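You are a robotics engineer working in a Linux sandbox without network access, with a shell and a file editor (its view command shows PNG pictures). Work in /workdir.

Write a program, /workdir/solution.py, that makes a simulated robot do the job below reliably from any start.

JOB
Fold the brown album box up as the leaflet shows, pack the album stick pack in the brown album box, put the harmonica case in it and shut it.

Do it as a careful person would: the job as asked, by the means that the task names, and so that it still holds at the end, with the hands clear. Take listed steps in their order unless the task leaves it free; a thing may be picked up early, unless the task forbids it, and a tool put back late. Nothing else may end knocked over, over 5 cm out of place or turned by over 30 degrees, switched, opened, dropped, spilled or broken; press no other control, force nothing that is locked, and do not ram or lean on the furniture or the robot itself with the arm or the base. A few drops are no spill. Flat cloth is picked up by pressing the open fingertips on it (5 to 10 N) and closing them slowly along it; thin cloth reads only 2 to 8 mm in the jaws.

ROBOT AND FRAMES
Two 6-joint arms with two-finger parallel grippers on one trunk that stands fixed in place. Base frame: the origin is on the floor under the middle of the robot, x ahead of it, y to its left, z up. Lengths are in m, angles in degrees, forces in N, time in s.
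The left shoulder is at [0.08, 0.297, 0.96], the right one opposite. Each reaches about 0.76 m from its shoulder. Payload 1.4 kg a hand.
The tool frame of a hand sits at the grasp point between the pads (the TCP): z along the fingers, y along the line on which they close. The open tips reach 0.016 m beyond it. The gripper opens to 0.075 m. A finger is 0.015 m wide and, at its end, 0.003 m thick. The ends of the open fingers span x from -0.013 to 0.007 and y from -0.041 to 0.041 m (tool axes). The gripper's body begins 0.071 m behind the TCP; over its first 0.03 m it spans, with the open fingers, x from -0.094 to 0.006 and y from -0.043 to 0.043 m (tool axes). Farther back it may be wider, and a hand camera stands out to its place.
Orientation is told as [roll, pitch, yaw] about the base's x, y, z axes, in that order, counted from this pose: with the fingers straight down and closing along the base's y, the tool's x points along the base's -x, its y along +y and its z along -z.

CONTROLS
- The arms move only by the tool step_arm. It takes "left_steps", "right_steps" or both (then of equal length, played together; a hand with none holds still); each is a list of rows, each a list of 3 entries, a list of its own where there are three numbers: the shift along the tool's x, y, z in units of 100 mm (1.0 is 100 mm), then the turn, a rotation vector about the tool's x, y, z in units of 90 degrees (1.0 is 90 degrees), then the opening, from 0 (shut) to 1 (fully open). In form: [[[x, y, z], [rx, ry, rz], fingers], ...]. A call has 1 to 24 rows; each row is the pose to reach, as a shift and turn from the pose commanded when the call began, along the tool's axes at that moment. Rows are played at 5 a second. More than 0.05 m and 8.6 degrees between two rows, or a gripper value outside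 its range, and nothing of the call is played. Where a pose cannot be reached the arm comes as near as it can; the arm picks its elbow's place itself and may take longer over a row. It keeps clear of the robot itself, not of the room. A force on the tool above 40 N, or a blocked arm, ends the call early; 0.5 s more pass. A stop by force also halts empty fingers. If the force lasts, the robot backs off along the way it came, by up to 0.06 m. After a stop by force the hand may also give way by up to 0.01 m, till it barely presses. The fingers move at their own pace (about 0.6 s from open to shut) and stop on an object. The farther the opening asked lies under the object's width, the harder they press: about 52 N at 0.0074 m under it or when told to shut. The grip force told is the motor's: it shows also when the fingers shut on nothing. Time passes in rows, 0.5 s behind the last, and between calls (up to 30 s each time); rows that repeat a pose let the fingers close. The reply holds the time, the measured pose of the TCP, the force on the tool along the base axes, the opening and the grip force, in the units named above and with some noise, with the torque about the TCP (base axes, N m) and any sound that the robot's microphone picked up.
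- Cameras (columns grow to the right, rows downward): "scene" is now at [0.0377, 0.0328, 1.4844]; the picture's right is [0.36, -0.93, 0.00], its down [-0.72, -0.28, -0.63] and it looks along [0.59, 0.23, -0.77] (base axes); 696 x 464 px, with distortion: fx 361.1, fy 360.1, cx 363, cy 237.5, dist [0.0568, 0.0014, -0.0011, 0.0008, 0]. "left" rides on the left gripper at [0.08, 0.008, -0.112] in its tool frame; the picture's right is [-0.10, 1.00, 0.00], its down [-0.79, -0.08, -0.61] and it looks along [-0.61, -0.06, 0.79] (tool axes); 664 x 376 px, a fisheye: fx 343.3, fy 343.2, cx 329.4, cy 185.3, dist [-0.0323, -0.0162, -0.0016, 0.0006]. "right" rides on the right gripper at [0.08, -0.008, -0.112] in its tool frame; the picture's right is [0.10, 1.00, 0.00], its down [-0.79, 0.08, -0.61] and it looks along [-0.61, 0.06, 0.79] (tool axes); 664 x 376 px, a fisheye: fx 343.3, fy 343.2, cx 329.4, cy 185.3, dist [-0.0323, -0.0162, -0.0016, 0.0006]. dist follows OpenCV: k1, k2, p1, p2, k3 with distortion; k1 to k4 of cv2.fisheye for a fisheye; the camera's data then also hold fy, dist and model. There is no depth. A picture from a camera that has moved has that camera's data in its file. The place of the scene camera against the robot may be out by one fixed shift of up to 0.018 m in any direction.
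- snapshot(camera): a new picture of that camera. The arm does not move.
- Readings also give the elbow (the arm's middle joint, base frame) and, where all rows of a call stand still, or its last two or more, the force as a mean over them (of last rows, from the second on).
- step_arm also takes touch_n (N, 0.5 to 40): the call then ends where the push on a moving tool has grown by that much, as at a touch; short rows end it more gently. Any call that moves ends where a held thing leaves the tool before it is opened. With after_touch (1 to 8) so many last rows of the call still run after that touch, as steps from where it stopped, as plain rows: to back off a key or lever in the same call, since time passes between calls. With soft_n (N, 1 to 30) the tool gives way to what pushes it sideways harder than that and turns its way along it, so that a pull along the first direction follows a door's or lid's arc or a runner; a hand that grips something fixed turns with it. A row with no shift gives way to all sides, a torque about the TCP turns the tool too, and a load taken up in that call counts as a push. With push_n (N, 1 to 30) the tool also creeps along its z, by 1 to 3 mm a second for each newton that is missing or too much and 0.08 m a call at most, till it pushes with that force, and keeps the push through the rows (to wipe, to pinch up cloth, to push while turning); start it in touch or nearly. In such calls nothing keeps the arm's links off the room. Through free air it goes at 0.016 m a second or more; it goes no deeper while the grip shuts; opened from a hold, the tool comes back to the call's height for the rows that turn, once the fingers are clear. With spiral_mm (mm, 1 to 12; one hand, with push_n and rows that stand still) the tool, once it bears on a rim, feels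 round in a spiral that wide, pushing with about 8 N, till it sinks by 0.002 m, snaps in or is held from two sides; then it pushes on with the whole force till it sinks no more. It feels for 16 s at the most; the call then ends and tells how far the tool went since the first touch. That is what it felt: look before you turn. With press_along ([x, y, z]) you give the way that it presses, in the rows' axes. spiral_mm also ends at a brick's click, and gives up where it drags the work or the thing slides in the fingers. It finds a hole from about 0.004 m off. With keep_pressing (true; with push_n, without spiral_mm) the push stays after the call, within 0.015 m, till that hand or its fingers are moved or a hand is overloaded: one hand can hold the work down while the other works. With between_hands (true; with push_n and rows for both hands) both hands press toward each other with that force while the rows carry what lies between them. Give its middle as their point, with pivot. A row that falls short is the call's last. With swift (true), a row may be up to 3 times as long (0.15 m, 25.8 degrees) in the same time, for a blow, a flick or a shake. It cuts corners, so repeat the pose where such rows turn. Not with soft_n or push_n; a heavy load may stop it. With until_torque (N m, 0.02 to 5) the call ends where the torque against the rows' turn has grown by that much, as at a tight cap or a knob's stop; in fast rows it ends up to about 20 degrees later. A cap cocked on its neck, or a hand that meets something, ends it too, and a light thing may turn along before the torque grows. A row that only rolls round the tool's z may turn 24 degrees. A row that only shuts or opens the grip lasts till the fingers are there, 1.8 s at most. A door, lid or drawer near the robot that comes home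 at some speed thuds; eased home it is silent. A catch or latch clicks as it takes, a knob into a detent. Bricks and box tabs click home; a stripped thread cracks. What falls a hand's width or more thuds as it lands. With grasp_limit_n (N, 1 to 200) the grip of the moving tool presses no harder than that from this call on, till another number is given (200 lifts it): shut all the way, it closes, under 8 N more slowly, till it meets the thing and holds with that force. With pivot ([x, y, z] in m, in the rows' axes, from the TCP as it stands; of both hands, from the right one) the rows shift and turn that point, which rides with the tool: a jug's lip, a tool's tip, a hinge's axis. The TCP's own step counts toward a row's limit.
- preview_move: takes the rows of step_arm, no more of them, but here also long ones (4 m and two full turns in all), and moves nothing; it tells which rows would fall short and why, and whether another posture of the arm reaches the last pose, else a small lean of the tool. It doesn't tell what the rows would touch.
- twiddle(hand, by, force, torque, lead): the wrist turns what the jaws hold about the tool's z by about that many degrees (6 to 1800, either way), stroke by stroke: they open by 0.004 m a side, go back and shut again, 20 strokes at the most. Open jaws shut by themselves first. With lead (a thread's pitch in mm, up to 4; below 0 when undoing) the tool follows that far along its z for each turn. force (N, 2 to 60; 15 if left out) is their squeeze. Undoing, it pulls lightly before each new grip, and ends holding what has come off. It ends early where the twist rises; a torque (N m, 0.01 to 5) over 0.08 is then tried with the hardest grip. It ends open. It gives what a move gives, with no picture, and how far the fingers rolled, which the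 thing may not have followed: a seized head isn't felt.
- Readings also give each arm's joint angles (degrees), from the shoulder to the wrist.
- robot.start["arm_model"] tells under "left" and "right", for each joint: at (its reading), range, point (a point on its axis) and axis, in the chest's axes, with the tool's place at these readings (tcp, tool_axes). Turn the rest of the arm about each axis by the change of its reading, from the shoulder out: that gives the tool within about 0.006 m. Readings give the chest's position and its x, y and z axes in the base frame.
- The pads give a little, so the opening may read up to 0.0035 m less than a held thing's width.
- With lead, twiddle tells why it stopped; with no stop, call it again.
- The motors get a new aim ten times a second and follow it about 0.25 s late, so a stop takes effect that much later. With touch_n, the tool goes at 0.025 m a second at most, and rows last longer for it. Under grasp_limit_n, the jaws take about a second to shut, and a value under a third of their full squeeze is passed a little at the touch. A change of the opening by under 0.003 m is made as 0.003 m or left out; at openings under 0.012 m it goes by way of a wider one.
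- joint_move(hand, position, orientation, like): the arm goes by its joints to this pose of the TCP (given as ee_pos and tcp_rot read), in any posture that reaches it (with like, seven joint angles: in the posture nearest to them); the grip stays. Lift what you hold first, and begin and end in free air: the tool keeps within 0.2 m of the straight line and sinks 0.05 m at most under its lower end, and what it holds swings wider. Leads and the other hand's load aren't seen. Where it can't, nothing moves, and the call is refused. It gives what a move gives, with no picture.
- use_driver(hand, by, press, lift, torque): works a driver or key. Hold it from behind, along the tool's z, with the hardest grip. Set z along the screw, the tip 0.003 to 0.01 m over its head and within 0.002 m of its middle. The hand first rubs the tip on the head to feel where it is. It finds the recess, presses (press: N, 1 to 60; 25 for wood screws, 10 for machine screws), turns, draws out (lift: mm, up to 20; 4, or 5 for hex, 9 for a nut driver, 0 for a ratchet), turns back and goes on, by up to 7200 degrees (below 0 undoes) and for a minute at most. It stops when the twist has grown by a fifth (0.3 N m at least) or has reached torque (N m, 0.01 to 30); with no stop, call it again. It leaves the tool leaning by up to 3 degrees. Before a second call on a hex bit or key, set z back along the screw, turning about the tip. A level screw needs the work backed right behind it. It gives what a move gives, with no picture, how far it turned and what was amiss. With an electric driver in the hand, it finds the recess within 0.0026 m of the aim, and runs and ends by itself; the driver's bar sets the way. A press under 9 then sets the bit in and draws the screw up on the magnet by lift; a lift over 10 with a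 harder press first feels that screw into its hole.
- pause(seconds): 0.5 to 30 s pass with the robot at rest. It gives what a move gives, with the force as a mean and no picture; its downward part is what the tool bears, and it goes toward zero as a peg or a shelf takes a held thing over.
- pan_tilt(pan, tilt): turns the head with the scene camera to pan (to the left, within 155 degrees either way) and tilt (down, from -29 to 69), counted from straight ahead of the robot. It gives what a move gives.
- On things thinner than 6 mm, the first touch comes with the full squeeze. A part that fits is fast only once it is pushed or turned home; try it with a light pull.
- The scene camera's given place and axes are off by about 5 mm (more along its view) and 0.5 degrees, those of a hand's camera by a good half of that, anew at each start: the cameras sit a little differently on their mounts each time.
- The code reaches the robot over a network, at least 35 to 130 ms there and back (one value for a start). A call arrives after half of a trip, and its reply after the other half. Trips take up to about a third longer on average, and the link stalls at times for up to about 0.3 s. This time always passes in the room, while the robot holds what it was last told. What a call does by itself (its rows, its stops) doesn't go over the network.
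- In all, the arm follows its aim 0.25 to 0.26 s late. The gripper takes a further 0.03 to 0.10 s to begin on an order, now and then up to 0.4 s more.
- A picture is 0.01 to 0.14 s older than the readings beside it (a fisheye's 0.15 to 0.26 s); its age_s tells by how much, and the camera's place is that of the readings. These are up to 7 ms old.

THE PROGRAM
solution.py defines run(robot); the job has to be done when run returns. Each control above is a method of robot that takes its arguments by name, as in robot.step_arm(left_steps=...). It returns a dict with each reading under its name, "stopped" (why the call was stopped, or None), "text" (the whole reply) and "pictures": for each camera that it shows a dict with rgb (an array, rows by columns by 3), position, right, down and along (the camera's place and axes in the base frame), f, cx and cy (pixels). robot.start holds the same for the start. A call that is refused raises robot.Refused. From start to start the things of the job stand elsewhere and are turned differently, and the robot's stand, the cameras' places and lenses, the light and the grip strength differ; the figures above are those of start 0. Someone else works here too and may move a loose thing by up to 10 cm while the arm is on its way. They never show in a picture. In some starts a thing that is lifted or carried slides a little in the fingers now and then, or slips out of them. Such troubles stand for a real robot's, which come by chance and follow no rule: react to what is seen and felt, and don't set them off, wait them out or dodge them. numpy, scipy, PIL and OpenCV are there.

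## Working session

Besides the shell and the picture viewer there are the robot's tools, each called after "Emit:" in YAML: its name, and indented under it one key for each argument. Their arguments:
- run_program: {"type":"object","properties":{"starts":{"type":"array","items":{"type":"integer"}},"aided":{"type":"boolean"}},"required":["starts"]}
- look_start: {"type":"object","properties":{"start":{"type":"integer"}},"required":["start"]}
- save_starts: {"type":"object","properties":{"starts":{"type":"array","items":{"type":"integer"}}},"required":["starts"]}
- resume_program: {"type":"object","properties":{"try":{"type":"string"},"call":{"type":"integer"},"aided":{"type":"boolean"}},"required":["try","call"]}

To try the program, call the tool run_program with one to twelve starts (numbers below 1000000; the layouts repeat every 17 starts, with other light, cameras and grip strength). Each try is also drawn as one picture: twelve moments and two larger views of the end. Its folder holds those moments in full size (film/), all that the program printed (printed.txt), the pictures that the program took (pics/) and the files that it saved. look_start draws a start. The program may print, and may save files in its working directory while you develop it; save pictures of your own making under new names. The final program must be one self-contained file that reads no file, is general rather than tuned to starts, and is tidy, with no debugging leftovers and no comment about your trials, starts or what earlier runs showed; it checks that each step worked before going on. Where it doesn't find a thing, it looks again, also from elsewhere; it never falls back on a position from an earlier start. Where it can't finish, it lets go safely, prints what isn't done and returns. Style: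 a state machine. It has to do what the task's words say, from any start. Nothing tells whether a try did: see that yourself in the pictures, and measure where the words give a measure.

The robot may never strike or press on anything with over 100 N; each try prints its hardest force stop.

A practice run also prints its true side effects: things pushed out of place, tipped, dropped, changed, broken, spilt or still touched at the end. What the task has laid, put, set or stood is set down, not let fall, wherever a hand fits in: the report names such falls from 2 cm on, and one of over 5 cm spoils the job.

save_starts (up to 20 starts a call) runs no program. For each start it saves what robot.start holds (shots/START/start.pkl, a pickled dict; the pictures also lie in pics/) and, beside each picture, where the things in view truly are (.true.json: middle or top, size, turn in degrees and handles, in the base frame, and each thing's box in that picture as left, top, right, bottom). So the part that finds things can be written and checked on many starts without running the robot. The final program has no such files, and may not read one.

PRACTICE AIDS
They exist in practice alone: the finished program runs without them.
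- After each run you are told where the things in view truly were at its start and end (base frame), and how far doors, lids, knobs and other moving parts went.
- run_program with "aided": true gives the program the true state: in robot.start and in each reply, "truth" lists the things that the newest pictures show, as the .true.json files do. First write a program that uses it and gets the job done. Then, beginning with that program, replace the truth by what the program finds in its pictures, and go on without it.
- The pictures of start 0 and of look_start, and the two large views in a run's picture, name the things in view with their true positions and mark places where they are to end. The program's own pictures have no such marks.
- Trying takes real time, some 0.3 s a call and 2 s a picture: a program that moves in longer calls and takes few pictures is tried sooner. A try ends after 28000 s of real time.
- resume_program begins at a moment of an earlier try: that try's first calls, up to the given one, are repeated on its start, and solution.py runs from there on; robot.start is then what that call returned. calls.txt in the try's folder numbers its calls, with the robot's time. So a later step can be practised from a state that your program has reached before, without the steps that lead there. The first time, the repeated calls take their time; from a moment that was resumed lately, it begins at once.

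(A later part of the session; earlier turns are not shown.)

Emit:
run_program:
  starts: [60,77,94,111,57,74,58,75,67,84,76,78]
  aided: true

```text
start 60: the program ran to its end; ended at 1145 s after 579 calls; force stops 2, the hardest at 40 N; side effects: none; picture: runs/095_start60/film.png
truly, at the start (base frame, m): brown album box middle [0.468, 0.118, 0.741], turned 30.0 degrees; album stick pack middle [0.681, -0.094, 0.749], turned 44.0 degrees; brown album box inside top [0.467, 0.12, 0.743], turned 30.0 degrees; harmonica case middle [0.688, 0.019, 0.751], turned -131.0 degrees; brown album box left lid wing middle [0.266, 0.244, 0.741], turned to 0.0 degrees (shut 90.0, open 0.0); brown album box lid middle [0.363, 0.297, 0.741], turned to 0.0 degrees (shut 90.0, open 0.0); brown album box left back ear middle [0.311, 0.148, 0.741], turned to 0.0 degrees (shut 90.0, open 0.0); brown album box back wall middle [0.415, 0.21, 0.741], turned to -0.0 degrees (shut 90.0, open 0.0); brown album box left front ear middle [0.418, -0.036, 0.741], turned to -0.0 degrees (shut 90.0, open 0.0); brown album box lid flap middle [0.314, 0.38, 0.741], turned to 0.0 degrees (shut 90.0, open 0.0); brown album box left side middle [0.364, 0.057, 0.741], turned to 0.0 degrees (shut 90.0, open 0.0); brown album box right lid wing middle [0.457, 0.356, 0.741], turned to 0.0 degrees (shut 90.0, open 0.0); brown album box right back ear middle [0.519, 0.271, 0.741], turned to 0.0 degrees (shut 90.0, open 0.0); brown album box wall top middle [0.536, 0.003, 0.741], turned to -0.0 degrees (shut 90.0, open 0.0); brown album box front wall middle [0.522, 0.027, 0.741], turned to -0.0 degrees (shut 90.0, open 0.0); brown album box inner wall middle [0.55, -0.021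, 0.741], turned to 0.0 degrees (shut 90.0, open 0.0)
truly, at the end (base frame, m): brown album box middle [0.483, 0.061, 0.741], turned 24.0 degrees; album stick pack middle [0.45, 0.055, 0.752], turned 113.0 degrees; brown album box inside top [0.482, 0.062, 0.743], turned 24.0 degrees; harmonica case middle [0.512, 0.082, 0.754], turned 113.0 degrees; teal band t-shirt middle [0.183, 0.775, 0.776], its own corners (two of the hem, then the upper outer ends) [[0.123, 0.828, 0.745], [0.18, 0.783, 0.745], [0.148, 0.671, 0.745], [0.198, 0.868, 0.745]], the middle of its top edge [0.226, 0.699, 0.749], 21% lying open; shirt basket middle [0.174, 0.771, 0.785], turned -135.0 degrees
truly, parts that move: brown album box left lid wing turns from 90 (shut) to 0 (open) degrees: 0 at the start, 0 to 159.4 on the way, 93.5 at the end; brown album box lid turns from 90 (shut) to 0 (open) degrees: 0 at the start, -3.6 to 94.9 on the way, 94.9 at the end; brown album box left back ear turns from 90 (shut) to 0 (open) degrees: 0 at the start, -10.3 to 158.3 on the way, 89.4 at the end; brown album box back wall turns from 90 (shut) to 0 (open) degrees: -0 at the start, -0.9 to 90.6 on the way, 87.6 at the end; brown album box left front ear turns from 90 (shut) to 0 (open) degrees: -0 at the start, -10.3 to 148.6 on the way, 89.6 at the end; brown album box lid flap turns from 90 (shut) to 0 (open) degrees: 0 at the start, 0 to 109.5 on the way, 84.3 at the end; brown album box left side turns from 90 (shut) to 0 (open) degrees: 0 at the start, 0 to 139.5 on the way, 89.7 at the end; brown album box right lid wing turns from 90 (shut) to 0 (open) degrees: 0 at the start, 0 to 163.3 on the way, 95.7 at the end
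The box is folded, packed and shut.

start 77: the program ran to its end; ended at 1067 s after 527 calls; force stops 1, the hardest at 40 N; side effects: none; picture: runs/095_start77/film.png
truly, at the start (base frame, m): brown album box middle [0.468, 0.118, 0.741], turned 30.0 degrees; album stick pack middle [0.681, -0.094, 0.749], turned 44.0 degrees; brown album box inside top [0.468, 0.12, 0.743], turned 30.0 degrees; harmonica case middle [0.688, 0.019, 0.751], turned -131.0 degrees; brown album box left back ear middle [0.311, 0.148, 0.741], turned to 0.0 degrees (shut 90.0, open 0.0); brown album box left lid wing middle [0.266, 0.244, 0.741], turned to 0.0 degrees (shut 90.0, open 0.0); brown album box back wall middle [0.415, 0.21, 0.741], turned to -0.0 degrees (shut 90.0, open 0.0); brown album box left side middle [0.364, 0.057, 0.741], turned to 0.0 degrees (shut 90.0, open 0.0); brown album box lid middle [0.363, 0.297, 0.741], turned to 0.0 degrees (shut 90.0, open 0.0); brown album box lid flap middle [0.315, 0.38, 0.741], turned to 0.0 degrees (shut 90.0, open 0.0); brown album box left front ear middle [0.418, -0.036, 0.741], turned to -0.0 degrees (shut 90.0, open 0.0); brown album box right lid wing middle [0.457, 0.356, 0.741], turned to 0.0 degrees (shut 90.0, open 0.0); brown album box right back ear middle [0.519, 0.271, 0.741], turned to 0.0 degrees (shut 90.0, open 0.0); brown album box front wall middle [0.522, 0.027, 0.741], turned to -0.0 degrees (shut 90.0, open 0.0); brown album box right side middle [0.573, 0.18, 0.741], turned to 0.0 degrees (shut 90.0, open 0.0); brown album box wall top middle [0.536, 0.003, 0.741], turned to -0.0 degrees (shut 90.0, open 0.0)
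truly, at the end (base frame, m): brown album box middle [0.506, 0.041, 0.741], turned 23.0 degrees; album stick pack middle [0.465, 0.034, 0.752], turned 112.0 degrees; brown album box inside top [0.505, 0.042, 0.743], turned 23.0 degrees; harmonica case middle [0.528, 0.062, 0.754], turned -69.0 degrees; teal band t-shirt middle [0.183, 0.775, 0.776], its own corners (two of the hem, then the upper outer ends) [[0.124, 0.828, 0.745], [0.18, 0.783, 0.745], [0.148, 0.671, 0.745], [0.198, 0.868, 0.745]], the middle of its top edge [0.226, 0.699, 0.749], 21% lying open; shirt basket middle [0.174, 0.771, 0.785], turned -135.0 degrees
truly, parts that move: brown album box left back ear turns from 90 (shut) to 0 (open) degrees: 0 at the start, -10.1 to 159.3 on the way, 89.4 at the end; brown album box left lid wing turns from 90 (shut) to 0 (open) degrees: 0 at the start, 0 to 159.5 on the way, 93.6 at the end; brown album box back wall turns from 90 (shut) to 0 (open) degrees: -0 at the start, -1.4 to 90.6 on the way, 87.6 at the end; brown album box left side turns from 90 (shut) to 0 (open) degrees: 0 at the start, 0 to 139.4 on the way, 89.7 at the end; brown album box lid turns from 90 (shut) to 0 (open) degrees: 0 at the start, -3.8 to 94.9 on the way, 94.9 at the end; brown album box lid flap turns from 90 (shut) to 0 (open) degrees: 0 at the start, 0 to 108.4 on the way, 84.8 at the end; brown album box left front ear turns from 90 (shut) to 0 (open) degrees: -0 at the start, -10.1 to 148.9 on the way, 89.6 at the end; brown album box right lid wing turns from 90 (shut) to 0 (open) degrees: 0 at the start, 0 to 157.9 on the way, 92.7 at the end
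The box is folded, packed and shut.

start 94: the program ran to its end; ended at 1135 s after 536 calls; force stops 0; side effects: none; picture: runs/095_start94/film.png
truly, at the start (base frame, m): brown album box middle [0.468, 0.118, 0.741], turned 30.0 degrees; album stick pack middle [0.681, -0.094, 0.749], turned 44.0 degrees; brown album box inside top [0.468, 0.12, 0.743], turned 30.0 degrees; harmonica case middle [0.688, 0.019, 0.751], turned -131.0 degrees; brown album box left back ear middle [0.311, 0.148, 0.741], turned to 0.0 degrees (shut 90.0, open 0.0); brown album box left lid wing middle [0.266, 0.244, 0.741], turned to 0.0 degrees (shut 90.0, open 0.0); brown album box left front ear middle [0.418, -0.036, 0.741], turned to -0.0 degrees (shut 90.0, open 0.0); brown album box back wall middle [0.415, 0.21, 0.741], turned to -0.0 degrees (shut 90.0, open 0.0); brown album box lid middle [0.363, 0.297, 0.741], turned to 0.0 degrees (shut 90.0, open 0.0); brown album box left side middle [0.364, 0.057, 0.741], turned to 0.0 degrees (shut 90.0, open 0.0); brown album box lid flap middle [0.315, 0.38, 0.741], turned to 0.0 degrees (shut 90.0, open 0.0); brown album box wall top middle [0.536, 0.003, 0.741], turned to -0.0 degrees (shut 90.0, open 0.0); brown album box front wall middle [0.522, 0.027, 0.741], turned to -0.0 degrees (shut 90.0, open 0.0); brown album box inner wall middle [0.55, -0.021, 0.741], turned to 0.0 degrees (shut 90.0, open 0.0); brown album box right lid wing middle [0.457, 0.356, 0.741], turned to 0.0 degrees (shut 90.0, open 0.0); brown album box right back ear middle [0.519, 0.271, 0.741], turned to 0.0 degrees (shut 90.0, open 0.0)
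truly, at the end (base frame, m): brown album box middle [0.503, -0.003, 0.741], turned 31.0 degrees; album stick pack middle [0.465, -0.02, 0.752], turned 119.0 degrees; brown album box inside top [0.502, -0.002, 0.743], turned 31.0 degrees; harmonica case middle [0.529, 0.013, 0.754], turned 123.0 degrees; teal band t-shirt middle [0.183, 0.775, 0.776], its own corners (two of the hem, then the upper outer ends) [[0.124, 0.828, 0.745], [0.18, 0.783, 0.745], [0.148, 0.671, 0.745], [0.198, 0.868, 0.745]], the middle of its top edge [0.226, 0.699, 0.749], 21% lying open; shirt basket middle [0.174, 0.771, 0.785], turned -135.0 degrees
truly, parts that move: brown album box left back ear turns from 90 (shut) to 0 (open) degrees: 0 at the start, -8 to 158 on the way, 89.4 at the end; brown album box left lid wing turns from 90 (shut) to 0 (open) degrees: 0 at the start, 0 to 156.2 on the way, 92.1 at the end; brown album box left front ear turns from 90 (shut) to 0 (open) degrees: -0 at the start, -8 to 149.6 on the way, 89.6 at the end; brown album box back wall turns from 90 (shut) to 0 (open) degrees: -0 at the start, -1.4 to 90.6 on the way, 87.6 at the end; brown album box lid turns from 90 (shut) to 0 (open) degrees: 0 at the start, -3.8 to 94.9 on the way, 94.9 at the end; brown album box left side turns from 90 (shut) to 0 (open) degrees: 0 at the start, 0 to 138.4 on the way, 89.7 at the end; brown album box lid flap turns from 90 (shut) to 0 (open) degrees: 0 at the start, 0 to 109.2 on the way, 84.8 at the end; brown album box wall top turns from 90 (shut) to 0 (open) degrees: -0 at the start, -0 to 93.7 on the way, 84.4 at the end
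The box is folded, packed and shut.

start 111: the program ran to its end; ended at 1225 s after 584 calls; force stops 3, the hardest at 40 N; side effects: none; picture: runs/095_start111/film.png
truly, at the start (base frame, m): brown album box middle [0.468, 0.118, 0.741], turned 30.0 degrees; album stick pack middle [0.681, -0.094, 0.749], turned 44.0 degrees; brown album box inside top [0.468, 0.12, 0.743], turned 30.0 degrees; harmonica case middle [0.688, 0.019, 0.751], turned -131.0 degrees; brown album box left back ear middle [0.311, 0.148, 0.741], turned to 0.0 degrees (shut 90.0, open 0.0); brown album box left lid wing middle [0.266, 0.244, 0.741], turned to 0.0 degrees (shut 90.0, open 0.0); brown album box left side middle [0.364, 0.057, 0.741], turned to 0.0 degrees (shut 90.0, open 0.0); brown album box back wall middle [0.415, 0.21, 0.741], turned to -0.0 degrees (shut 90.0, open 0.0); brown album box lid middle [0.363, 0.297, 0.741], turned to 0.0 degrees (shut 90.0, open 0.0); brown album box left front ear middle [0.418, -0.036, 0.741], turned to -0.0 degrees (shut 90.0, open 0.0); brown album box lid flap middle [0.315, 0.38, 0.741], turned to 0.0 degrees (shut 90.0, open 0.0); brown album box right back ear middle [0.519, 0.271, 0.741], turned to 0.0 degrees (shut 90.0, open 0.0); brown album box front wall middle [0.522, 0.027, 0.741], turned to -0.0 degrees (shut 90.0, open 0.0); brown album box right lid wing middle [0.457, 0.356, 0.741], turned to 0.0 degrees (shut 90.0, open 0.0); brown album box right side middle [0.573, 0.18, 0.741], turned to 0.0 degrees (shut 90.0, open 0.0); brown album box wall top middle [0.536, 0.003, 0.741], turned to -0.0 degrees (shut 90.0, open 0.0)
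truly, at the end (base frame, m): brown album box middle [0.5, 0.041, 0.741], turned 24.0 degrees; album stick pack middle [0.461, 0.043, 0.752], turned 112.0 degrees; brown album box inside top [0.499, 0.042, 0.743], turned 24.0 degrees; harmonica case middle [0.523, 0.064, 0.754], turned 114.0 degrees; shirt basket middle [0.174, 0.771, 0.785], turned -135.0 degrees
truly, parts that move: brown album box left back ear turns from 90 (shut) to 0 (open) degrees: 0 at the start, -10 to 162 on the way, 89.4 at the end; brown album box left lid wing turns from 90 (shut) to 0 (open) degrees: 0 at the start, 0 to 167.8 on the way, 99.2 at the end; brown album box left side turns from 90 (shut) to 0 (open) degrees: 0 at the start, 0 to 140.5 on the way, 90 at the end; brown album box back wall turns from 90 (shut) to 0 (open) degrees: -0 at the start, -1.4 to 90.6 on the way, 87.6 at the end; brown album box lid turns from 90 (shut) to 0 (open) degrees: 0 at the start, -4 to 94.9 on the way, 94.8 at the end; brown album box left front ear turns from 90 (shut) to 0 (open) degrees: -0 at the start, -9.9 to 145.2 on the way, 89.6 at the end; brown album box lid flap turns from 90 (shut) to 0 (open) degrees: 0 at the start, 0 to 106.7 on the way, 84.9 at the end; brown album box right back ear turns from 90 (shut) to 0 (open) degrees: 0 at the start, -8.4 to 156.4 on the way, 89.4 at the end
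The box is folded, packed and shut.

start 57: the program ran to its end; ended at 1664 s after 838 calls; force stops 0; side effects: none; picture: runs/095_start57/film.png
truly, at the start (base frame, m): brown album box middle [0.461, 0.149, 0.741], turned -7.0 degrees; album stick pack middle [0.399, -0.164, 0.749], turned -86.0 degrees; brown album box inside top [0.461, 0.151, 0.743], turned -7.0 degrees; harmonica case middle [0.554, -0.102, 0.751], turned -162.0 degrees; brown album box left side middle [0.341, 0.164, 0.741], turned to 0.0 degrees (shut 90.0, open 0.0); brown album box left back ear middle [0.353, 0.269, 0.741], turned to 0.0 degrees (shut 90.0, open 0.0); brown album box back wall middle [0.474, 0.255, 0.741], turned to -0.0 degrees (shut 90.0, open 0.0); brown album box left front ear middle [0.328, 0.057, 0.741], turned to -0.0 degrees (shut 90.0, open 0.0); brown album box left lid wing middle [0.376, 0.371, 0.741], turned to 0.0 degrees (shut 90.0, open 0.0); brown album box front wall middle [0.448, 0.044, 0.741], turned to -0.0 degrees (shut 90.0, open 0.0); brown album box lid middle [0.486, 0.355, 0.741], turned to 0.0 degrees (shut 90.0, open 0.0); brown album box wall top middle [0.445, 0.016, 0.741], turned to -0.0 degrees (shut 90.0, open 0.0); brown album box inner wall middle [0.441, -0.011, 0.741], turned to 0.0 degrees (shut 90.0, open 0.0); brown album box right side middle [0.581, 0.135, 0.741], turned to 0.0 degrees (shut 90.0, open 0.0); brown album box right back ear middle [0.594, 0.24, 0.741], turned to 0.0 degrees (shut 90.0, open 0.0); brown album box lid flap middle [0.497, 0.451, 0.741], turned to 0.0 degrees (shut 90.0, open 0.0)
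truly, at the end (base frame, m): brown album box middle [0.42, 0.028, 0.741], turned 16.0 degrees; album stick pack middle [0.383, 0.029, 0.752], turned -74.0 degrees; brown album box inside top [0.419, 0.03, 0.743], turned 16.0 degrees; harmonica case middle [0.449, 0.05, 0.754], turned -75.0 degrees
truly, parts that move: brown album box left side turns from 90 (shut) to 0 (open) degrees: 0 at the start, 0 to 140.8 on the way, 89.6 at the end; brown album box left back ear turns from 90 (shut) to 0 (open) degrees: 0 at the start, -13.1 to 156.9 on the way, 89.4 at the end; brown album box back wall turns from 90 (shut) to 0 (open) degrees: -0 at the start, -0.8 to 90.7 on the way, 87.6 at the end; brown album box left front ear turns from 90 (shut) to 0 (open) degrees: -0 at the start, -13.1 to 147.2 on the way, 89.6 at the end; brown album box left lid wing turns from 90 (shut) to 0 (open) degrees: 0 at the start, 0 to 160.3 on the way, 94.3 at the end; brown album box front wall turns from 90 (shut) to 0 (open) degrees: -0 at the start, -0 to 91.1 on the way, 89.5 at the end; brown album box lid turns from 90 (shut) to 0 (open) degrees: 0 at the start, -3.8 to 94.6 on the way, 94.5 at the end; brown album box wall top turns from 90 (shut) to 0 (open) degrees: -0 at the start, -0.1 to 94.4 on the way, 85 at the end
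The box is folded, packed and shut.

start 74: the program ran to its end; ended at 1307 s after 642 calls; force stops 0; side effects: none; picture: runs/095_start74/film.png
truly, at the start (base frame, m): brown album box middle [0.461, 0.149, 0.741], turned -7.0 degrees; album stick pack middle [0.399, -0.164, 0.749], turned -86.0 degrees; brown album box inside top [0.461, 0.151, 0.743], turned -7.0 degrees; harmonica case middle [0.554, -0.102, 0.751], turned -162.0 degrees; brown album box left side middle [0.341, 0.164, 0.741], turned to 0.0 degrees (shut 90.0, open 0.0); brown album box left front ear middle [0.328, 0.057, 0.741], turned to -0.0 degrees (shut 90.0, open 0.0); brown album box left back ear middle [0.353, 0.269, 0.741], turned to 0.0 degrees (shut 90.0, open 0.0); brown album box front wall middle [0.448, 0.044, 0.741], turned to -0.0 degrees (shut 90.0, open 0.0); brown album box wall top middle [0.445, 0.016, 0.741], turned to -0.0 degrees (shut 90.0, open 0.0); brown album box inner wall middle [0.441, -0.011, 0.741], turned to 0.0 degrees (shut 90.0, open 0.0); brown album box back wall middle [0.474, 0.255, 0.741], turned to -0.0 degrees (shut 90.0, open 0.0); brown album box left lid wing middle [0.376, 0.371, 0.741], turned to 0.0 degrees (shut 90.0, open 0.0); brown album box right side middle [0.581, 0.135, 0.741], turned to 0.0 degrees (shut 90.0, open 0.0); brown album box lid middle [0.486, 0.355, 0.741], turned to 0.0 degrees (shut 90.0, open 0.0); brown album box right front ear middle [0.568, 0.028, 0.741], turned to -0.0 degrees (shut 90.0, open 0.0); brown album box right back ear middle [0.594, 0.24, 0.741], turned to 0.0 degrees (shut 90.0, open 0.0)
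truly, at the end (base frame, m): brown album box middle [0.412, 0.029, 0.741], turned 16.0 degrees; album stick pack middle [0.37, 0.029, 0.752], turned -74.0 degrees; brown album box inside top [0.412, 0.03, 0.743], turned 16.0 degrees; harmonica case middle [0.439, 0.055, 0.754], turned -72.0 degrees
truly, parts that move: brown album box left side turns from 90 (shut) to 0 (open) degrees: 0 at the start, 0 to 139.9 on the way, 89.7 at the end; brown album box left front ear turns from 90 (shut) to 0 (open) degrees: -0 at the start, -8 to 148.5 on the way, 89.6 at the end; brown album box left back ear turns from 90 (shut) to 0 (open) degrees: 0 at the start, -8.2 to 157.1 on the way, 89.4 at the end; brown album box front wall turns from 90 (shut) to 0 (open) degrees: -0 at the start, -0 to 91.2 on the way, 89.4 at the end; brown album box wall top turns from 90 (shut) to 0 (open) degrees: -0 at the start, -0 to 95.3 on the way, 85.3 at the end; brown album box inner wall turns from 90 (shut) to 0 (open) degrees: 0 at the start, 0 to 109.9 on the way, 93.8 at the end; brown album box back wall turns from 90 (shut) to 0 (open) degrees: -0 at the start, -0.9 to 90.5 on the way, 87.6 at the end; brown album box left lid wing turns from 90 (shut) to 0 (open) degrees: 0 at the start, 0 to 171.9 on the way, 101.1 at the end
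The box is folded, packed and shut.

start 58: the program ran to its end; ended at 1465 s after 721 calls; force stops 5, the hardest at 40 N; side effects: none; picture: runs/095_start58/film.png
truly, at the start (base frame, m): brown album box middle [0.431, 0.163, 0.741], turned 17.0 degrees; album stick pack middle [0.396, -0.156, 0.749], turned 145.0 degrees; brown album box inside top [0.43, 0.165, 0.743], turned 17.0 degrees; harmonica case middle [0.489, -0.124, 0.751], turned 87.0 degrees; brown album box left side middle [0.315, 0.128, 0.741], turned to 0.0 degrees (shut 90.0, open 0.0); brown album box left back ear middle [0.284, 0.229, 0.741], turned to 0.0 degrees (shut 90.0, open 0.0); brown album box back wall middle [0.4, 0.265, 0.741], turned to -0.0 degrees (shut 90.0, open 0.0); brown album box left front ear middle [0.346, 0.025, 0.741], turned to -0.0 degrees (shut 90.0, open 0.0); brown album box front wall middle [0.462, 0.061, 0.741], turned to -0.0 degrees (shut 90.0, open 0.0); brown album box wall top middle [0.47, 0.035, 0.741], turned to -0.0 degrees (shut 90.0, open 0.0); brown album box right side middle [0.547, 0.198, 0.741], turned to 0.0 degrees (shut 90.0, open 0.0); brown album box left lid wing middle [0.264, 0.332, 0.741], turned to 0.0 degrees (shut 90.0, open 0.0); brown album box inner wall middle [0.478, 0.009, 0.741], turned to -0.0 degrees (shut 90.0, open 0.0); brown album box lid middle [0.371, 0.362, 0.741], turned to -0.0 degrees (shut 90.0, open 0.0); brown album box right back ear middle [0.516, 0.3, 0.741], turned to 0.0 degrees (shut 90.0, open 0.0); brown album box right front ear middle [0.578, 0.096, 0.741], turned to -0.0 degrees (shut 90.0, open 0.0)
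truly, at the end (base frame, m): brown album box middle [0.492, 0.045, 0.741], turned 11.0 degrees; album stick pack middle [0.455, 0.051, 0.752], turned 101.0 degrees; brown album box inside top [0.492, 0.047, 0.743], turned 11.0 degrees; harmonica case middle [0.527, 0.056, 0.754], turned 102.0 degrees
truly, parts that move: brown album box left side turns from 90 (shut) to 0 (open) degrees: 0 at the start, 0 to 139.3 on the way, 89.7 at the end; brown album box left back ear turns from 90 (shut) to 0 (open) degrees: 0 at the start, -6.9 to 157.7 on the way, 89.4 at the end; brown album box back wall turns from 90 (shut) to 0 (open) degrees: -0 at the start, -0.7 to 90.5 on the way, 87.6 at the end; brown album box left front ear turns from 90 (shut) to 0 (open) degrees: -0 at the start, -6.7 to 148.4 on the way, 89.6 at the end; brown album box front wall turns from 90 (shut) to 0 (open) degrees: -0 at the start, -0 to 91 on the way, 89.4 at the end; brown album box wall top turns from 90 (shut) to 0 (open) degrees: -0 at the start, -0.1 to 94.4 on the way, 84.9 at the end; brown album box right side turns from 90 (shut) to 0 (open) degrees: 0 at the start, 0 to 135.1 on the way, 89.7 at the end; brown album box left lid wing turns from 90 (shut) to 0 (open) degrees: 0 at the start, 0 to 167.2 on the way, 99.1 at the end
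The box is folded, packed and shut.

start 75: the program ran to its end; ended at 1054 s after 508 calls; force stops 0; side effects: none; picture: runs/095_start75/film.png
truly, at the start (base frame, m): brown album box middle [0.431, 0.163, 0.741], turned 17.0 degrees; album stick pack middle [0.396, -0.156, 0.749], turned 145.0 degrees; brown album box inside top [0.43, 0.165, 0.743], turned 17.0 degrees; harmonica case middle [0.489, -0.124, 0.751], turned 87.0 degrees; brown album box left back ear middle [0.284, 0.229, 0.741], turned to 0.0 degrees (shut 90.0, open 0.0); brown album box left side middle [0.315, 0.128, 0.741], turned to 0.0 degrees (shut 90.0, open 0.0); brown album box back wall middle [0.4, 0.265, 0.741], turned to -0.0 degrees (shut 90.0, open 0.0); brown album box left lid wing middle [0.264, 0.332, 0.741], turned to 0.0 degrees (shut 90.0, open 0.0); brown album box left front ear middle [0.346, 0.025, 0.741], turned to -0.0 degrees (shut 90.0, open 0.0); brown album box lid middle [0.371, 0.362, 0.741], turned to -0.0 degrees (shut 90.0, open 0.0); brown album box front wall middle [0.462, 0.061, 0.741], turned to -0.0 degrees (shut 90.0, open 0.0); brown album box wall top middle [0.47, 0.035, 0.741], turned to -0.0 degrees (shut 90.0, open 0.0); brown album box inner wall middle [0.478, 0.009, 0.741], turned to -0.0 degrees (shut 90.0, open 0.0); brown album box right back ear middle [0.516, 0.3, 0.741], turned to 0.0 degrees (shut 90.0, open 0.0); brown album box right side middle [0.547, 0.198, 0.741], turned to 0.0 degrees (shut 90.0, open 0.0); brown album box lid flap middle [0.343, 0.454, 0.741], turned to 0.0 degrees (shut 90.0, open 0.0)
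truly, at the end (base frame, m): brown album box middle [0.419, 0.061, 0.741], turned 15.0 degrees; album stick pack middle [0.38, 0.058, 0.752], turned 104.0 degrees; brown album box inside top [0.418, 0.063, 0.743], turned 15.0 degrees; harmonica case middle [0.453, 0.079, 0.754], turned 106.0 degrees
truly, parts that move: brown album box left back ear turns from 90 (shut) to 0 (open) degrees: 0 at the start, -9.8 to 157.5 on the way, 89.4 at the end; brown album box left side turns from 90 (shut) to 0 (open) degrees: 0 at the start, 0 to 140.7 on the way, 89.6 at the end; brown album box back wall turns from 90 (shut) to 0 (open) degrees: -0 at the start, -0.6 to 90.5 on the way, 87.6 at the end; brown album box left lid wing turns from 90 (shut) to 0 (open) degrees: 0 at the start, -0.7 to 161.6 on the way, 94.2 at the end; brown album box left front ear turns from 90 (shut) to 0 (open) degrees: -0 at the start, -9.5 to 148.8 on the way, 89.6 at the end; brown album box lid turns from 90 (shut) to 0 (open) degrees: -0 at the start, -2.8 to 94.7 on the way, 94.6 at the end; brown album box front wall turns from 90 (shut) to 0 (open) degrees: -0 at the start, -0 to 91.1 on the way, 89.5 at the end; brown album box wall top turns from 90 (shut) to 0 (open) degrees: -0 at the start, -0 to 96.2 on the way, 86.9 at the end
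The box is folded, packed and shut.

start 67: the program ran to its end; ended at 1499 s after 763 calls; force stops 3, the hardest at 40 N; side effects: none; picture: runs/095_start67/film.png
truly, at the start (base frame, m): brown album box middle [0.441, 0.158, 0.741], turned 19.0 degrees; album stick pack middle [0.451, -0.156, 0.749], turned 108.0 degrees; brown album box inside top [0.44, 0.16, 0.743], turned 19.0 degrees; harmonica case middle [0.55, -0.16, 0.751], turned -55.0 degrees; brown album box left back ear middle [0.292, 0.22, 0.741], turned to 0.0 degrees (shut 90.0, open 0.0); brown album box left side middle [0.326, 0.12, 0.741], turned to 0.0 degrees (shut 90.0, open 0.0); brown album box back wall middle [0.407, 0.259, 0.741], turned to -0.0 degrees (shut 90.0, open 0.0); brown album box left lid wing middle [0.268, 0.322, 0.741], turned to 0.0 degrees (shut 90.0, open 0.0); brown album box left front ear middle [0.36, 0.018, 0.741], turned to -0.0 degrees (shut 90.0, open 0.0); brown album box lid middle [0.374, 0.355, 0.741], turned to -0.0 degrees (shut 90.0, open 0.0); brown album box front wall middle [0.475, 0.058, 0.741], turned to -0.0 degrees (shut 90.0, open 0.0); brown album box wall top middle [0.484, 0.031, 0.741], turned to -0.0 degrees (shut 90.0, open 0.0); brown album box inner wall middle [0.492, 0.005, 0.741], turned to -0.0 degrees (shut 90.0, open 0.0); brown album box right back ear middle [0.521, 0.297, 0.741], turned to 0.0 degrees (shut 90.0, open 0.0); brown album box right side middle [0.555, 0.197, 0.741], turned to 0.0 degrees (shut 90.0, open 0.0); brown album box lid flap middle [0.343, 0.446, 0.741], turned to 0.0 degrees (shut 90.0, open 0.0)
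truly, at the end (base frame, m): brown album box middle [0.46, -0.022, 0.741], turned 23.0 degrees; album stick pack middle [0.424, -0.023, 0.752], turned 112.0 degrees; brown album box inside top [0.46, -0.021, 0.743], turned 23.0 degrees; harmonica case middle [0.492, 0.002, 0.754], turned 114.0 degrees
truly, parts that move: brown album box left back ear turns from 90 (shut) to 0 (open) degrees: 0 at the start, -6.6 to 157.6 on the way, 89.4 at the end; brown album box left side turns from 90 (shut) to 0 (open) degrees: 0 at the start, 0 to 138.8 on the way, 89.7 at the end; brown album box back wall turns from 90 (shut) to 0 (open) degrees: -0 at the start, -1.1 to 90.5 on the way, 87.6 at the end; brown album box left lid wing turns from 90 (shut) to 0 (open) degrees: 0 at the start, 0 to 158.6 on the way, 93 at the end; brown album box left front ear turns from 90 (shut) to 0 (open) degrees: -0 at the start, -6.6 to 148.7 on the way, 89.6 at the end; brown album box lid turns from 90 (shut) to 0 (open) degrees: -0 at the start, -4 to 94.9 on the way, 94.9 at the end; brown album box front wall turns from 90 (shut) to 0 (open) degrees: -0 at the start, -0 to 91 on the way, 89.4 at the end; brown album box wall top turns from 90 (shut) to 0 (open) degrees: -0 at the start, -0.1 to 94.5 on the way, 83.7 at the end
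The box is folded, packed and shut.

start 84: the program ran to its end; ended at 1216 s after 577 calls; force stops 1, the hardest at 40 N; side effects: none; picture: runs/095_start84/film.png
truly, at the start (base frame, m): brown album box middle [0.441, 0.158, 0.741], turned 19.0 degrees; album stick pack middle [0.451, -0.157, 0.749], turned 108.0 degrees; brown album box inside top [0.44, 0.16, 0.743], turned 19.0 degrees; harmonica case middle [0.55, -0.161, 0.751], turned -55.0 degrees; brown album box left back ear middle [0.292, 0.22, 0.741], turned to 0.0 degrees (shut 90.0, open 0.0); brown album box left side middle [0.326, 0.119, 0.741], turned to 0.0 degrees (shut 90.0, open 0.0); brown album box back wall middle [0.407, 0.259, 0.741], turned to -0.0 degrees (shut 90.0, open 0.0); brown album box left lid wing middle [0.268, 0.322, 0.741], turned to 0.0 degrees (shut 90.0, open 0.0); brown album box left front ear middle [0.36, 0.018, 0.741], turned to -0.0 degrees (shut 90.0, open 0.0); brown album box lid middle [0.374, 0.355, 0.741], turned to -0.0 degrees (shut 90.0, open 0.0); brown album box front wall middle [0.475, 0.058, 0.741], turned to -0.0 degrees (shut 90.0, open 0.0); brown album box wall top middle [0.484, 0.031, 0.741], turned to -0.0 degrees (shut 90.0, open 0.0); brown album box inner wall middle [0.492, 0.005, 0.741], turned to -0.0 degrees (shut 90.0, open 0.0); brown album box right back ear middle [0.521, 0.297, 0.741], turned to 0.0 degrees (shut 90.0, open 0.0); brown album box right side middle [0.555, 0.197, 0.741], turned to 0.0 degrees (shut 90.0, open 0.0); cooler power button middle [0.689, -0.513, 0.76], slid to -0.0 (shut 0.0, open 0.001)
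truly, at the end (base frame, m): brown album box middle [0.461, -0.055, 0.741], turned 24.0 degrees; album stick pack middle [0.422, -0.055, 0.752], turned 114.0 degrees; brown album box inside top [0.46, -0.054, 0.743], turned 24.0 degrees; harmonica case middle [0.488, -0.033, 0.754], turned 114.0 degrees
truly, parts that move: brown album box left back ear turns from 90 (shut) to 0 (open) degrees: 0 at the start, -9.7 to 158 on the way, 89.5 at the end; brown album box left side turns from 90 (shut) to 0 (open) degrees: 0 at the start, 0 to 139.2 on the way, 89.6 at the end; brown album box back wall turns from 90 (shut) to 0 (open) degrees: -0 at the start, -1.3 to 90.5 on the way, 87.6 at the end; brown album box left lid wing turns from 90 (shut) to 0 (open) degrees: 0 at the start, 0 to 157.8 on the way, 92.8 at the end; brown album box left front ear turns from 90 (shut) to 0 (open) degrees: -0 at the start, -9.7 to 147.7 on the way, 89.6 at the end; brown album box lid turns from 90 (shut) to 0 (open) degrees: -0 at the start, -4.2 to 94.6 on the way, 94.6 at the end; brown album box front wall turns from 90 (shut) to 0 (open) degrees: -0 at the start, -0 to 91.2 on the way, 89.5 at the end; brown album box wall top turns from 90 (shut) to 0 (open) degrees: -0 at the start, -0 to 97.1 on the way, 87 at the end
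The box is folded, packed and shut.

start 76: the program ran to its end; ended at 1255 s after 572 calls; force stops 1, the hardest at 40 N; side effects: none; picture: runs/095_start76/film.png
truly, at the start (base frame, m): brown album box middle [0.33, 0.163, 0.741], turned 22.0 degrees; album stick pack middle [0.495, -0.068, 0.749], turned -80.0 degrees; brown album box inside top [0.329, 0.164, 0.743], turned 22.0 degrees; harmonica case middle [0.593, 0.068, 0.751], turned -25.0 degrees; brown album box back wall middle [0.29, 0.262, 0.741], turned to -0.0 degrees (shut 90.0, open 0.0); brown album box right back ear middle [0.403, 0.306, 0.741], turned to 0.0 degrees (shut 90.0, open 0.0); brown album box lid middle [0.253, 0.356, 0.741], turned to 0.0 degrees (shut 90.0, open 0.0); brown album box left back ear middle [0.178, 0.217, 0.741], turned to 0.0 degrees (shut 90.0, open 0.0); brown album box right side middle [0.442, 0.207, 0.741], turned to 0.0 degrees (shut 90.0, open 0.0); brown album box right lid wing middle [0.355, 0.399, 0.741], turned to 0.0 degrees (shut 90.0, open 0.0); brown album box left side middle [0.217, 0.118, 0.741], turned to 0.0 degrees (shut 90.0, open 0.0); brown album box left lid wing middle [0.149, 0.318, 0.741], turned to 0.0 degrees (shut 90.0, open 0.0); brown album box front wall middle [0.369, 0.064, 0.741], turned to -0.0 degrees (shut 90.0, open 0.0); album box leaflet middle [0.53, 0.424, 0.873], turned -45.0 degrees; brown album box lid flap middle [0.218, 0.445, 0.741], turned to 0.0 degrees (shut 90.0, open 0.0); brown album box wall top middle [0.379, 0.038, 0.741], turned to -0.0 degrees (shut 90.0, open 0.0)
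truly, at the end (base frame, m): brown album box middle [0.472, -0.001, 0.741], turned 22.0 degrees; album stick pack middle [0.432, -0.012, 0.752], turned -69.0 degrees; brown album box inside top [0.471, 0.001, 0.743], turned 22.0 degrees; harmonica case middle [0.5, 0.026, 0.754], turned -66.0 degrees; album box leaflet middle [0.532, 0.426, 0.873], turned -46.0 degrees; shirt basket middle [0.068, 0.806, 0.785], turned -135.0 degrees
truly, parts that move: brown album box back wall turns from 90 (shut) to 0 (open) degrees: -0 at the start, -2 to 90.6 on the way, 87.6 at the end; brown album box right back ear turns from 90 (shut) to 0 (open) degrees: 0 at the start, -6.4 to 158.1 on the way, 89.5 at the end; brown album box lid turns from 90 (shut) to 0 (open) degrees: 0 at the start, -0.2 to 94.5 on the way, 94.5 at the end; brown album box left back ear turns from 90 (shut) to 0 (open) degrees: 0 at the start, -11.7 to 157.4 on the way, 89.5 at the end; brown album box right side turns from 90 (shut) to 0 (open) degrees: 0 at the start, 0 to 138.8 on the way, 89.6 at the end; brown album box right lid wing turns from 90 (shut) to 0 (open) degrees: 0 at the start, -0.6 to 170.1 on the way, 100.1 at the end; brown album box left side turns from 90 (shut) to 0 (open) degrees: 0 at the start, 0 to 141.6 on the way, 90.6 at the end; brown album box left lid wing turns from 90 (shut) to 0 (open) degrees: 0 at the start, 0 to 168.1 on the way, 99.9 at the end
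The box is folded, packed and shut.

start 78: the program ran to its end; ended at 1204 s after 574 calls; force stops 2, the hardest at 40 N; side effects: none; picture: runs/095_start78/film.png
truly, at the start (base frame, m): brown album box middle [0.396, 0.147, 0.741], turned 2.0 degrees; album stick pack middle [0.41, -0.117, 0.749], turned -62.0 degrees; brown album box inside top [0.396, 0.149, 0.743], turned 2.0 degrees; harmonica case middle [0.539, -0.065, 0.751], turned 98.0 degrees; brown album box back wall middle [0.393, 0.253, 0.741], turned to -0.0 degrees (shut 90.0, open 0.0); brown album box left back ear middle [0.272, 0.249, 0.741], turned to 0.0 degrees (shut 90.0, open 0.0); brown album box left side middle [0.275, 0.144, 0.741], turned to 0.0 degrees (shut 90.0, open 0.0); brown album box inner wall middle [0.401, -0.015, 0.741], turned to 0.0 degrees (shut 90.0, open 0.0); brown album box lid middle [0.39, 0.354, 0.741], turned to 0.0 degrees (shut 90.0, open 0.0); brown album box right back ear middle [0.514, 0.256, 0.741], turned to 0.0 degrees (shut 90.0, open 0.0); brown album box wall top middle [0.4, 0.013, 0.741], turned to -0.0 degrees (shut 90.0, open 0.0); brown album box left front ear middle [0.278, 0.036, 0.741], turned to -0.0 degrees (shut 90.0, open 0.0); brown album box right side middle [0.517, 0.15, 0.741], turned to 0.0 degrees (shut 90.0, open 0.0); brown album box left lid wing middle [0.279, 0.354, 0.741], turned to 0.0 degrees (shut 90.0, open 0.0); brown album box front wall middle [0.399, 0.041, 0.741], turned to -0.0 degrees (shut 90.0, open 0.0); brown album box right lid wing middle [0.501, 0.36, 0.741], turned to 0.0 degrees (shut 90.0, open 0.0)
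truly, at the end (base frame, m): brown album box middle [0.402, 0.053, 0.741], turned 13.0 degrees; album stick pack middle [0.363, 0.054, 0.752], turned -78.0 degrees; brown album box inside top [0.402, 0.055, 0.743], turned 13.0 degrees; harmonica case middle [0.431, 0.072, 0.754], turned 105.0 degrees; desk mat middle [0.194, -0.844, 0.751], turned 180.0 degrees
truly, parts that move: brown album box back wall turns from 90 (shut) to 0 (open) degrees: -0 at the start, -0.8 to 90.6 on the way, 88 at the end; brown album box left back ear turns from 90 (shut) to 0 (open) degrees: 0 at the start, -5.5 to 158.2 on the way, 89.4 at the end; brown album box left side turns from 90 (shut) to 0 (open) degrees: 0 at the start, 0 to 138.2 on the way, 89.6 at the end; brown album box inner wall turns from 90 (shut) to 0 (open) degrees: 0 at the start, -0.1 to 108.8 on the way, 96.4 at the end; brown album box lid turns from 90 (shut) to 0 (open) degrees: 0 at the start, -3.7 to 94.5 on the way, 94.5 at the end; brown album box right back ear turns from 90 (shut) to 0 (open) degrees: 0 at the start, -4.8 to 158.7 on the way, 90.1 at the end; brown album box wall top turns from 90 (shut) to 0 (open) degrees: -0 at the start, -0.1 to 95.3 on the way, 82.7 at the end; brown album box left front ear turns from 90 (shut) to 0 (open) degrees: -0 at the start, -5.4 to 148.4 on the way, 89.6 at the end
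The box is folded, packed and shut.
```

```bash
cd /workdir/runs; for d in 095_*; do echo "== $d $(grep -c . $d/log.txt) lid:$(grep -c '^.\{0,4\}STATE lid\|== lid' $d/log.txt)"; grep "SETBACK\|TROUBLE" $d/log.txt | cut -c1-200 | head -12; done; grep -n "hold_down" 095_start60/log.txt | head -1; sed -n "$(grep -n 'hold_down' 095_start60/log.txt | head -1 | cut -d: -f1),\$p" 095_start60/log.txt | cut -c1-160
```

```text
== 095_start111 666 lid:1
== 095_start57 954 lid:1
SETBACK ['wrapped', 'sides', 'fold', 'get_ready', 'look']
== 095_start58 819 lid:1
SETBACK ['wrapped', 'ears', 'look']
== 095_start60 657 lid:1
SETBACK ['wrapped', 'ears', 'look']
== 095_start67 871 lid:1
SETBACK ['wrapped', 'sides', 'fold', 'get_ready', 'look']
== 095_start74 728 lid:1
== 095_start75 579 lid:1
== 095_start76 651 lid:1
SETBACK ['wrapped', 'ears', 'look']
== 095_start77 599 lid:1
SETBACK ['wrapped', 'ears', 'look']
== 095_start78 651 lid:1
== 095_start84 654 lid:1
SETBACK ['wrapped', 'ears', 'look']
== 095_start94 610 lid:1
SETBACK ['wrapped', 'ears', 'look']
600:522 hold_down R B(-3,91) A(-3,91) th-40 w1
522 hold_down R B(-3,91) A(-3,91) th-40 w1
523 hold_down R B(-4,63) A(-3,62) th-40 w1
524 hold_down R B(-4,53) A(-3,53) th-40 w1
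525 hold_down R B(-10,52) A(-10,52) th-40 w0
526 pry L B(236,17) A(236,17) th-50 w0 g40
527 pry L B(226,8) A(226,8) th-50 w0 g40
528 pry L B(223,-1) A(223,-1) th-50 w0 g40
529 pry L B(206,-1) A(206,-1) th-49 w0 g40 lid=-2
530 pry L B(206,4) A(206,4) th-48 w0 g40
531 lift L B(71,174) A(71,174) th-50 w0 g40 back=60 lid=12
532 lift L B(36,89) A(36,89) th-50 w0 g40 back=67 lid=8
533 sweep L B(37,56) A(37,56) th-50 w0 g40 back=59
534 sweep L B(25,59) A(25,59) th-48 w0 g40 back=70 lid=4
535 sweep L B(10,63) A(10,63) th-47 w0 g41 back=83
536 sweep L B(2,64) A(2,64) th-45 w0 g40 back=90
537 sweep L B(-10,118) A(-10,118) th-45 w0 g40 lid=10
538 sweep L B(-29,116) A(-29,116) th-45 w0 g41 lid=25
539 sweep L B(-42,108) A(-42,108) th-46 w0 g40 lid=36
540 sweep L B(-46,95) A(-46,95) th-47 w0 g40 lid=46
541 sweep L B(-44,93) A(-44,93) th-35 w0 g40
542 sweep L B(-42,91) A(20,48) th-35 w75
543 settle L B(-45,83) A(2,35) th-46 w68 lid=53
544 settle L B(-46,80) A(1,31) th-46 w68 lid=56
545 settle L B(-46,77) A(1,28) th-46 w68 lid=59
546 settle L B(-46,73) A(2,25) th-45 w68 lid=63
547 lid R (-34,-140,91) w1
== tuck 0 call 547 t=1079 back=90 beL=91 beR=91 flap=53 front=90 feL=90 feR=90 inner=96 lid=64 sL=90 sR=90 top=83 wL=94 wR=96
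548 LOOK r ok 0.77 dbox[ 0.3  0.1 -0.5] lid=64/64 flap=51/53
549 tuck L (-3,57,48) w71
550 tuck L (-3,59,49) w71
551 bend R B(-48,159) A(-16,136) th-35 w40
552 bend R B(-35,131) A(-2,108) th-35 w40
553 lead L (-2,57,55) w71 R B(-36,120) A(-3,97) th-35 w40 back=88 flap=61 lid=68
554 lead L (-2,57,55) w71 R B(-40,115) A(-8,92) th-36 w40 flap=77
555 lead L (-2,57,55) w72 R B(-47,108) A(-14,85) th-36 w40 back=85 flap=90 lid=73
556 lead L (-2,57,55) w72 R B(-47,104) A(-15,81) th-36 w40 flap=93
557 LOOK r ok 0.86 dbox[-2.5 -1.5 -0.6] lid=75/74 flap=92/93
558 lead L (-0,58,55) w71 R B(-48,94) A(-15,71) th-35 w40 beR=89 lid=78
559 lead L (-0,58,55) w72 R B(-47,94) A(-14,71) th-35 w40
560 lead L (0,58,55) w72 R B(-48,88) A(-15,65) th-35 w40 flap=95
561 lead L (0,58,55) w72 R B(-47,81) A(-14,58) th-35 w40 lid=82
562 lead L (2,60,54) w71 R B(-43,77) A(-10,54) th-34 w40 flap=92
563 lead L (5,62,54) w71 R B(-26,80) A(7,57) th-35 w40
564 press R B(-19,44) A(14,22) th-34 w40 back=88 flap=84 lid=95
566 press R B(58,86) A(58,86) th-45 w0 g5
567 GUESS r ok 0.91 back=86/88 lid=93/95 flap=88/84 [484.3  60.   23.5]
568 leave L B(92,108) A(145,55) th-45 w75
569 let_go L (-8,202,84) w75 R (-43,-140,86) w0 g5
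570 let_go R (-46,-137,84) w20
571 let_go R (-57,-165,111) w20
572 let_go L (-9,202,85) w75
573 let_go L (-9,229,113) w75
574 travel L w75
575 travel R w75
== check 0 call 575 t=1132 back=88 beL=89 beR=89 flap=84 front=90 feL=90 feR=90 inner=96 lid=95 sL=90 sR=90 top=83 wL=94 wR=96
577 pan_tilt
579 GUESS s ok 0.84 back=90/88 lid=88/95 flap=95/84 [479.8  59.5  24. ]
END t=1144 back=88 beL=89 beR=89 flap=84 front=90 feL=90 feR=90 inner=96 lid=95 sL=90 sR=90 top=83 wL=94 wR=96
```

```bash
cd /workdir/runs; sed -n 490,540p 094_start60/calls.txt | awk '{printf "%s %s %s | ", $1,$2,$4}'; echo; grep -n "" 095_start60/calls.txt | sed -n 505,579p | cut -d: -f2 | awk '{printf "%s %s %s | ", $1,$2,$4}'
```

```text
490 994.9 step_arm | 491 996.2 step_arm | 492 997.6 step_arm | 493 999.0 step_arm | 494 999.1 snapshot | 495 1004.6 step_arm | 496 1008.7 step_arm | 497 1008.8 snapshot | 498 1012.5 step_arm | 499 1012.6 snapshot | 500 1015.1 step_arm | 501 1016.7 step_arm | 502 1017.9 step_arm | 503 1019.4 step_arm | 504 1021.2 step_arm | 505 1022.5 step_arm | 506 1023.6 step_arm | 507 1025.0 step_arm | 508 1027.1 step_arm | 509 1028.1 step_arm | 510 1033.1 step_arm | 511 1034.8 step_arm | 512 1036.4 step_arm | 513 1037.3 step_arm | 514 1038.6 step_arm | 515 1039.6 step_arm | 516 1041.3 step_arm | 517 1042.3 step_arm | 518 1043.3 step_arm | 519 1044.2 step_arm | 520 1045.2 step_arm | 521 1046.2 step_arm | 522 1047.1 step_arm | 523 1048.1 step_arm | 524 1048.8 step_arm | 525 1049.6 step_arm | 526 1053.8 step_arm | 527 1055.8 step_arm | 528 1057.2 step_arm | 529 1058.8 step_arm | 530 1060.1 step_arm | 531 1061.5 step_arm | 532 1064.2 step_arm | 533 1068.6 step_arm | 534 1079.2 pause | 535 1080.2 pan_tilt | 536 1081.3 pause | 537 1081.3 snapshot | 538 1092.5 step_arm | 539 1092.6 snapshot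 | 540 1097.1 step_arm | 
505 1009.3 step_arm | 506 1009.4 snapshot | 507 1015.5 step_arm | 508 1015.6 snapshot | 509 1018.1 step_arm | 510 1019.9 step_arm | 511 1021.5 step_arm | 512 1022.9 step_arm | 513 1024.2 step_arm | 514 1025.7 step_arm | 515 1025.7 snapshot | 516 1031.2 step_arm | 517 1035.5 step_arm | 518 1035.6 snapshot | 519 1039.1 step_arm | 520 1039.2 snapshot | 521 1042.2 step_arm | 522 1043.7 step_arm | 523 1044.9 step_arm | 524 1046.4 step_arm | 525 1048.2 step_arm | 526 1049.4 step_arm | 527 1050.3 step_arm | 528 1051.7 step_arm | 529 1053.9 step_arm | 530 1054.8 step_arm | 531 1059.8 step_arm | 532 1061.6 step_arm | 533 1063.2 step_arm | 534 1064.1 step_arm | 535 1065.1 step_arm | 536 1066.1 step_arm | 537 1067.8 step_arm | 538 1068.8 step_arm | 539 1069.8 step_arm | 540 1070.7 step_arm | 541 1071.7 step_arm | 542 1072.7 step_arm | 543 1073.6 step_arm | 544 1074.4 step_arm | 545 1075.1 step_arm | 546 1075.9 step_arm | 547 1079.1 step_arm | 548 1079.2 snapshot | 549 1083.2 step_arm | 550 1084.0 step_arm | 551 1086.1 step_arm | 552 1087.5 step_arm | 553 1088.6 step_arm | 554 1089.3 step_arm | 555 1090.1 step_arm | 556 1090.9 step_arm | 557 1090.9 snapshot | 558 1092.4 step_arm | 559 1093.2 step_arm | 560 1094.0 step_arm | 561 1094.7 step_arm | 562 1095.6 step_arm | 563 1096.8 step_arm | 564 1098.5 step_arm | 565 1109.1 pause | 566 1112.8 step_arm | 567 1112.9 snapshot | 568 1118.6 step_arm | 569 1119.8 step_arm | 570 1121.1 step_arm | 571 1122.5 step_arm | 572 1123.9 step_arm | 573 1125.2 step_arm | 574 1128.0 step_arm | 575 1131.8 step_arm | 576 1142.5 pause | 577 1143.5 pan_tilt | 578 1144.5 pause | 579 1144.6 snapshot | 
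```

```bash
cd /workdir; cat > solution.py <<'EOF'
def show(r):
    t = r.get("truth") or []
    t = t["things"] if isinstance(t, dict) else t
    for x in t:
        n = x["name"].replace("brown album box", "")
        if "now" in x: print(n, round(x["now"], 1), end="; ")
        elif x["name"] == "brown album box": print("BOX", x["centre"], x["yaw"], x["tilt"], end="; ")
    print()
def run(robot):
    show(robot.start)
    for c in ("scene", "left", "right"):
        r = robot.snapshot(camera=c); show(r)
    print({k: v for k, v in r.items() if "ee_pos" in k or "rot" in k or "width" in k or "contact" in k})
EOF
```

```text
(no output)
```

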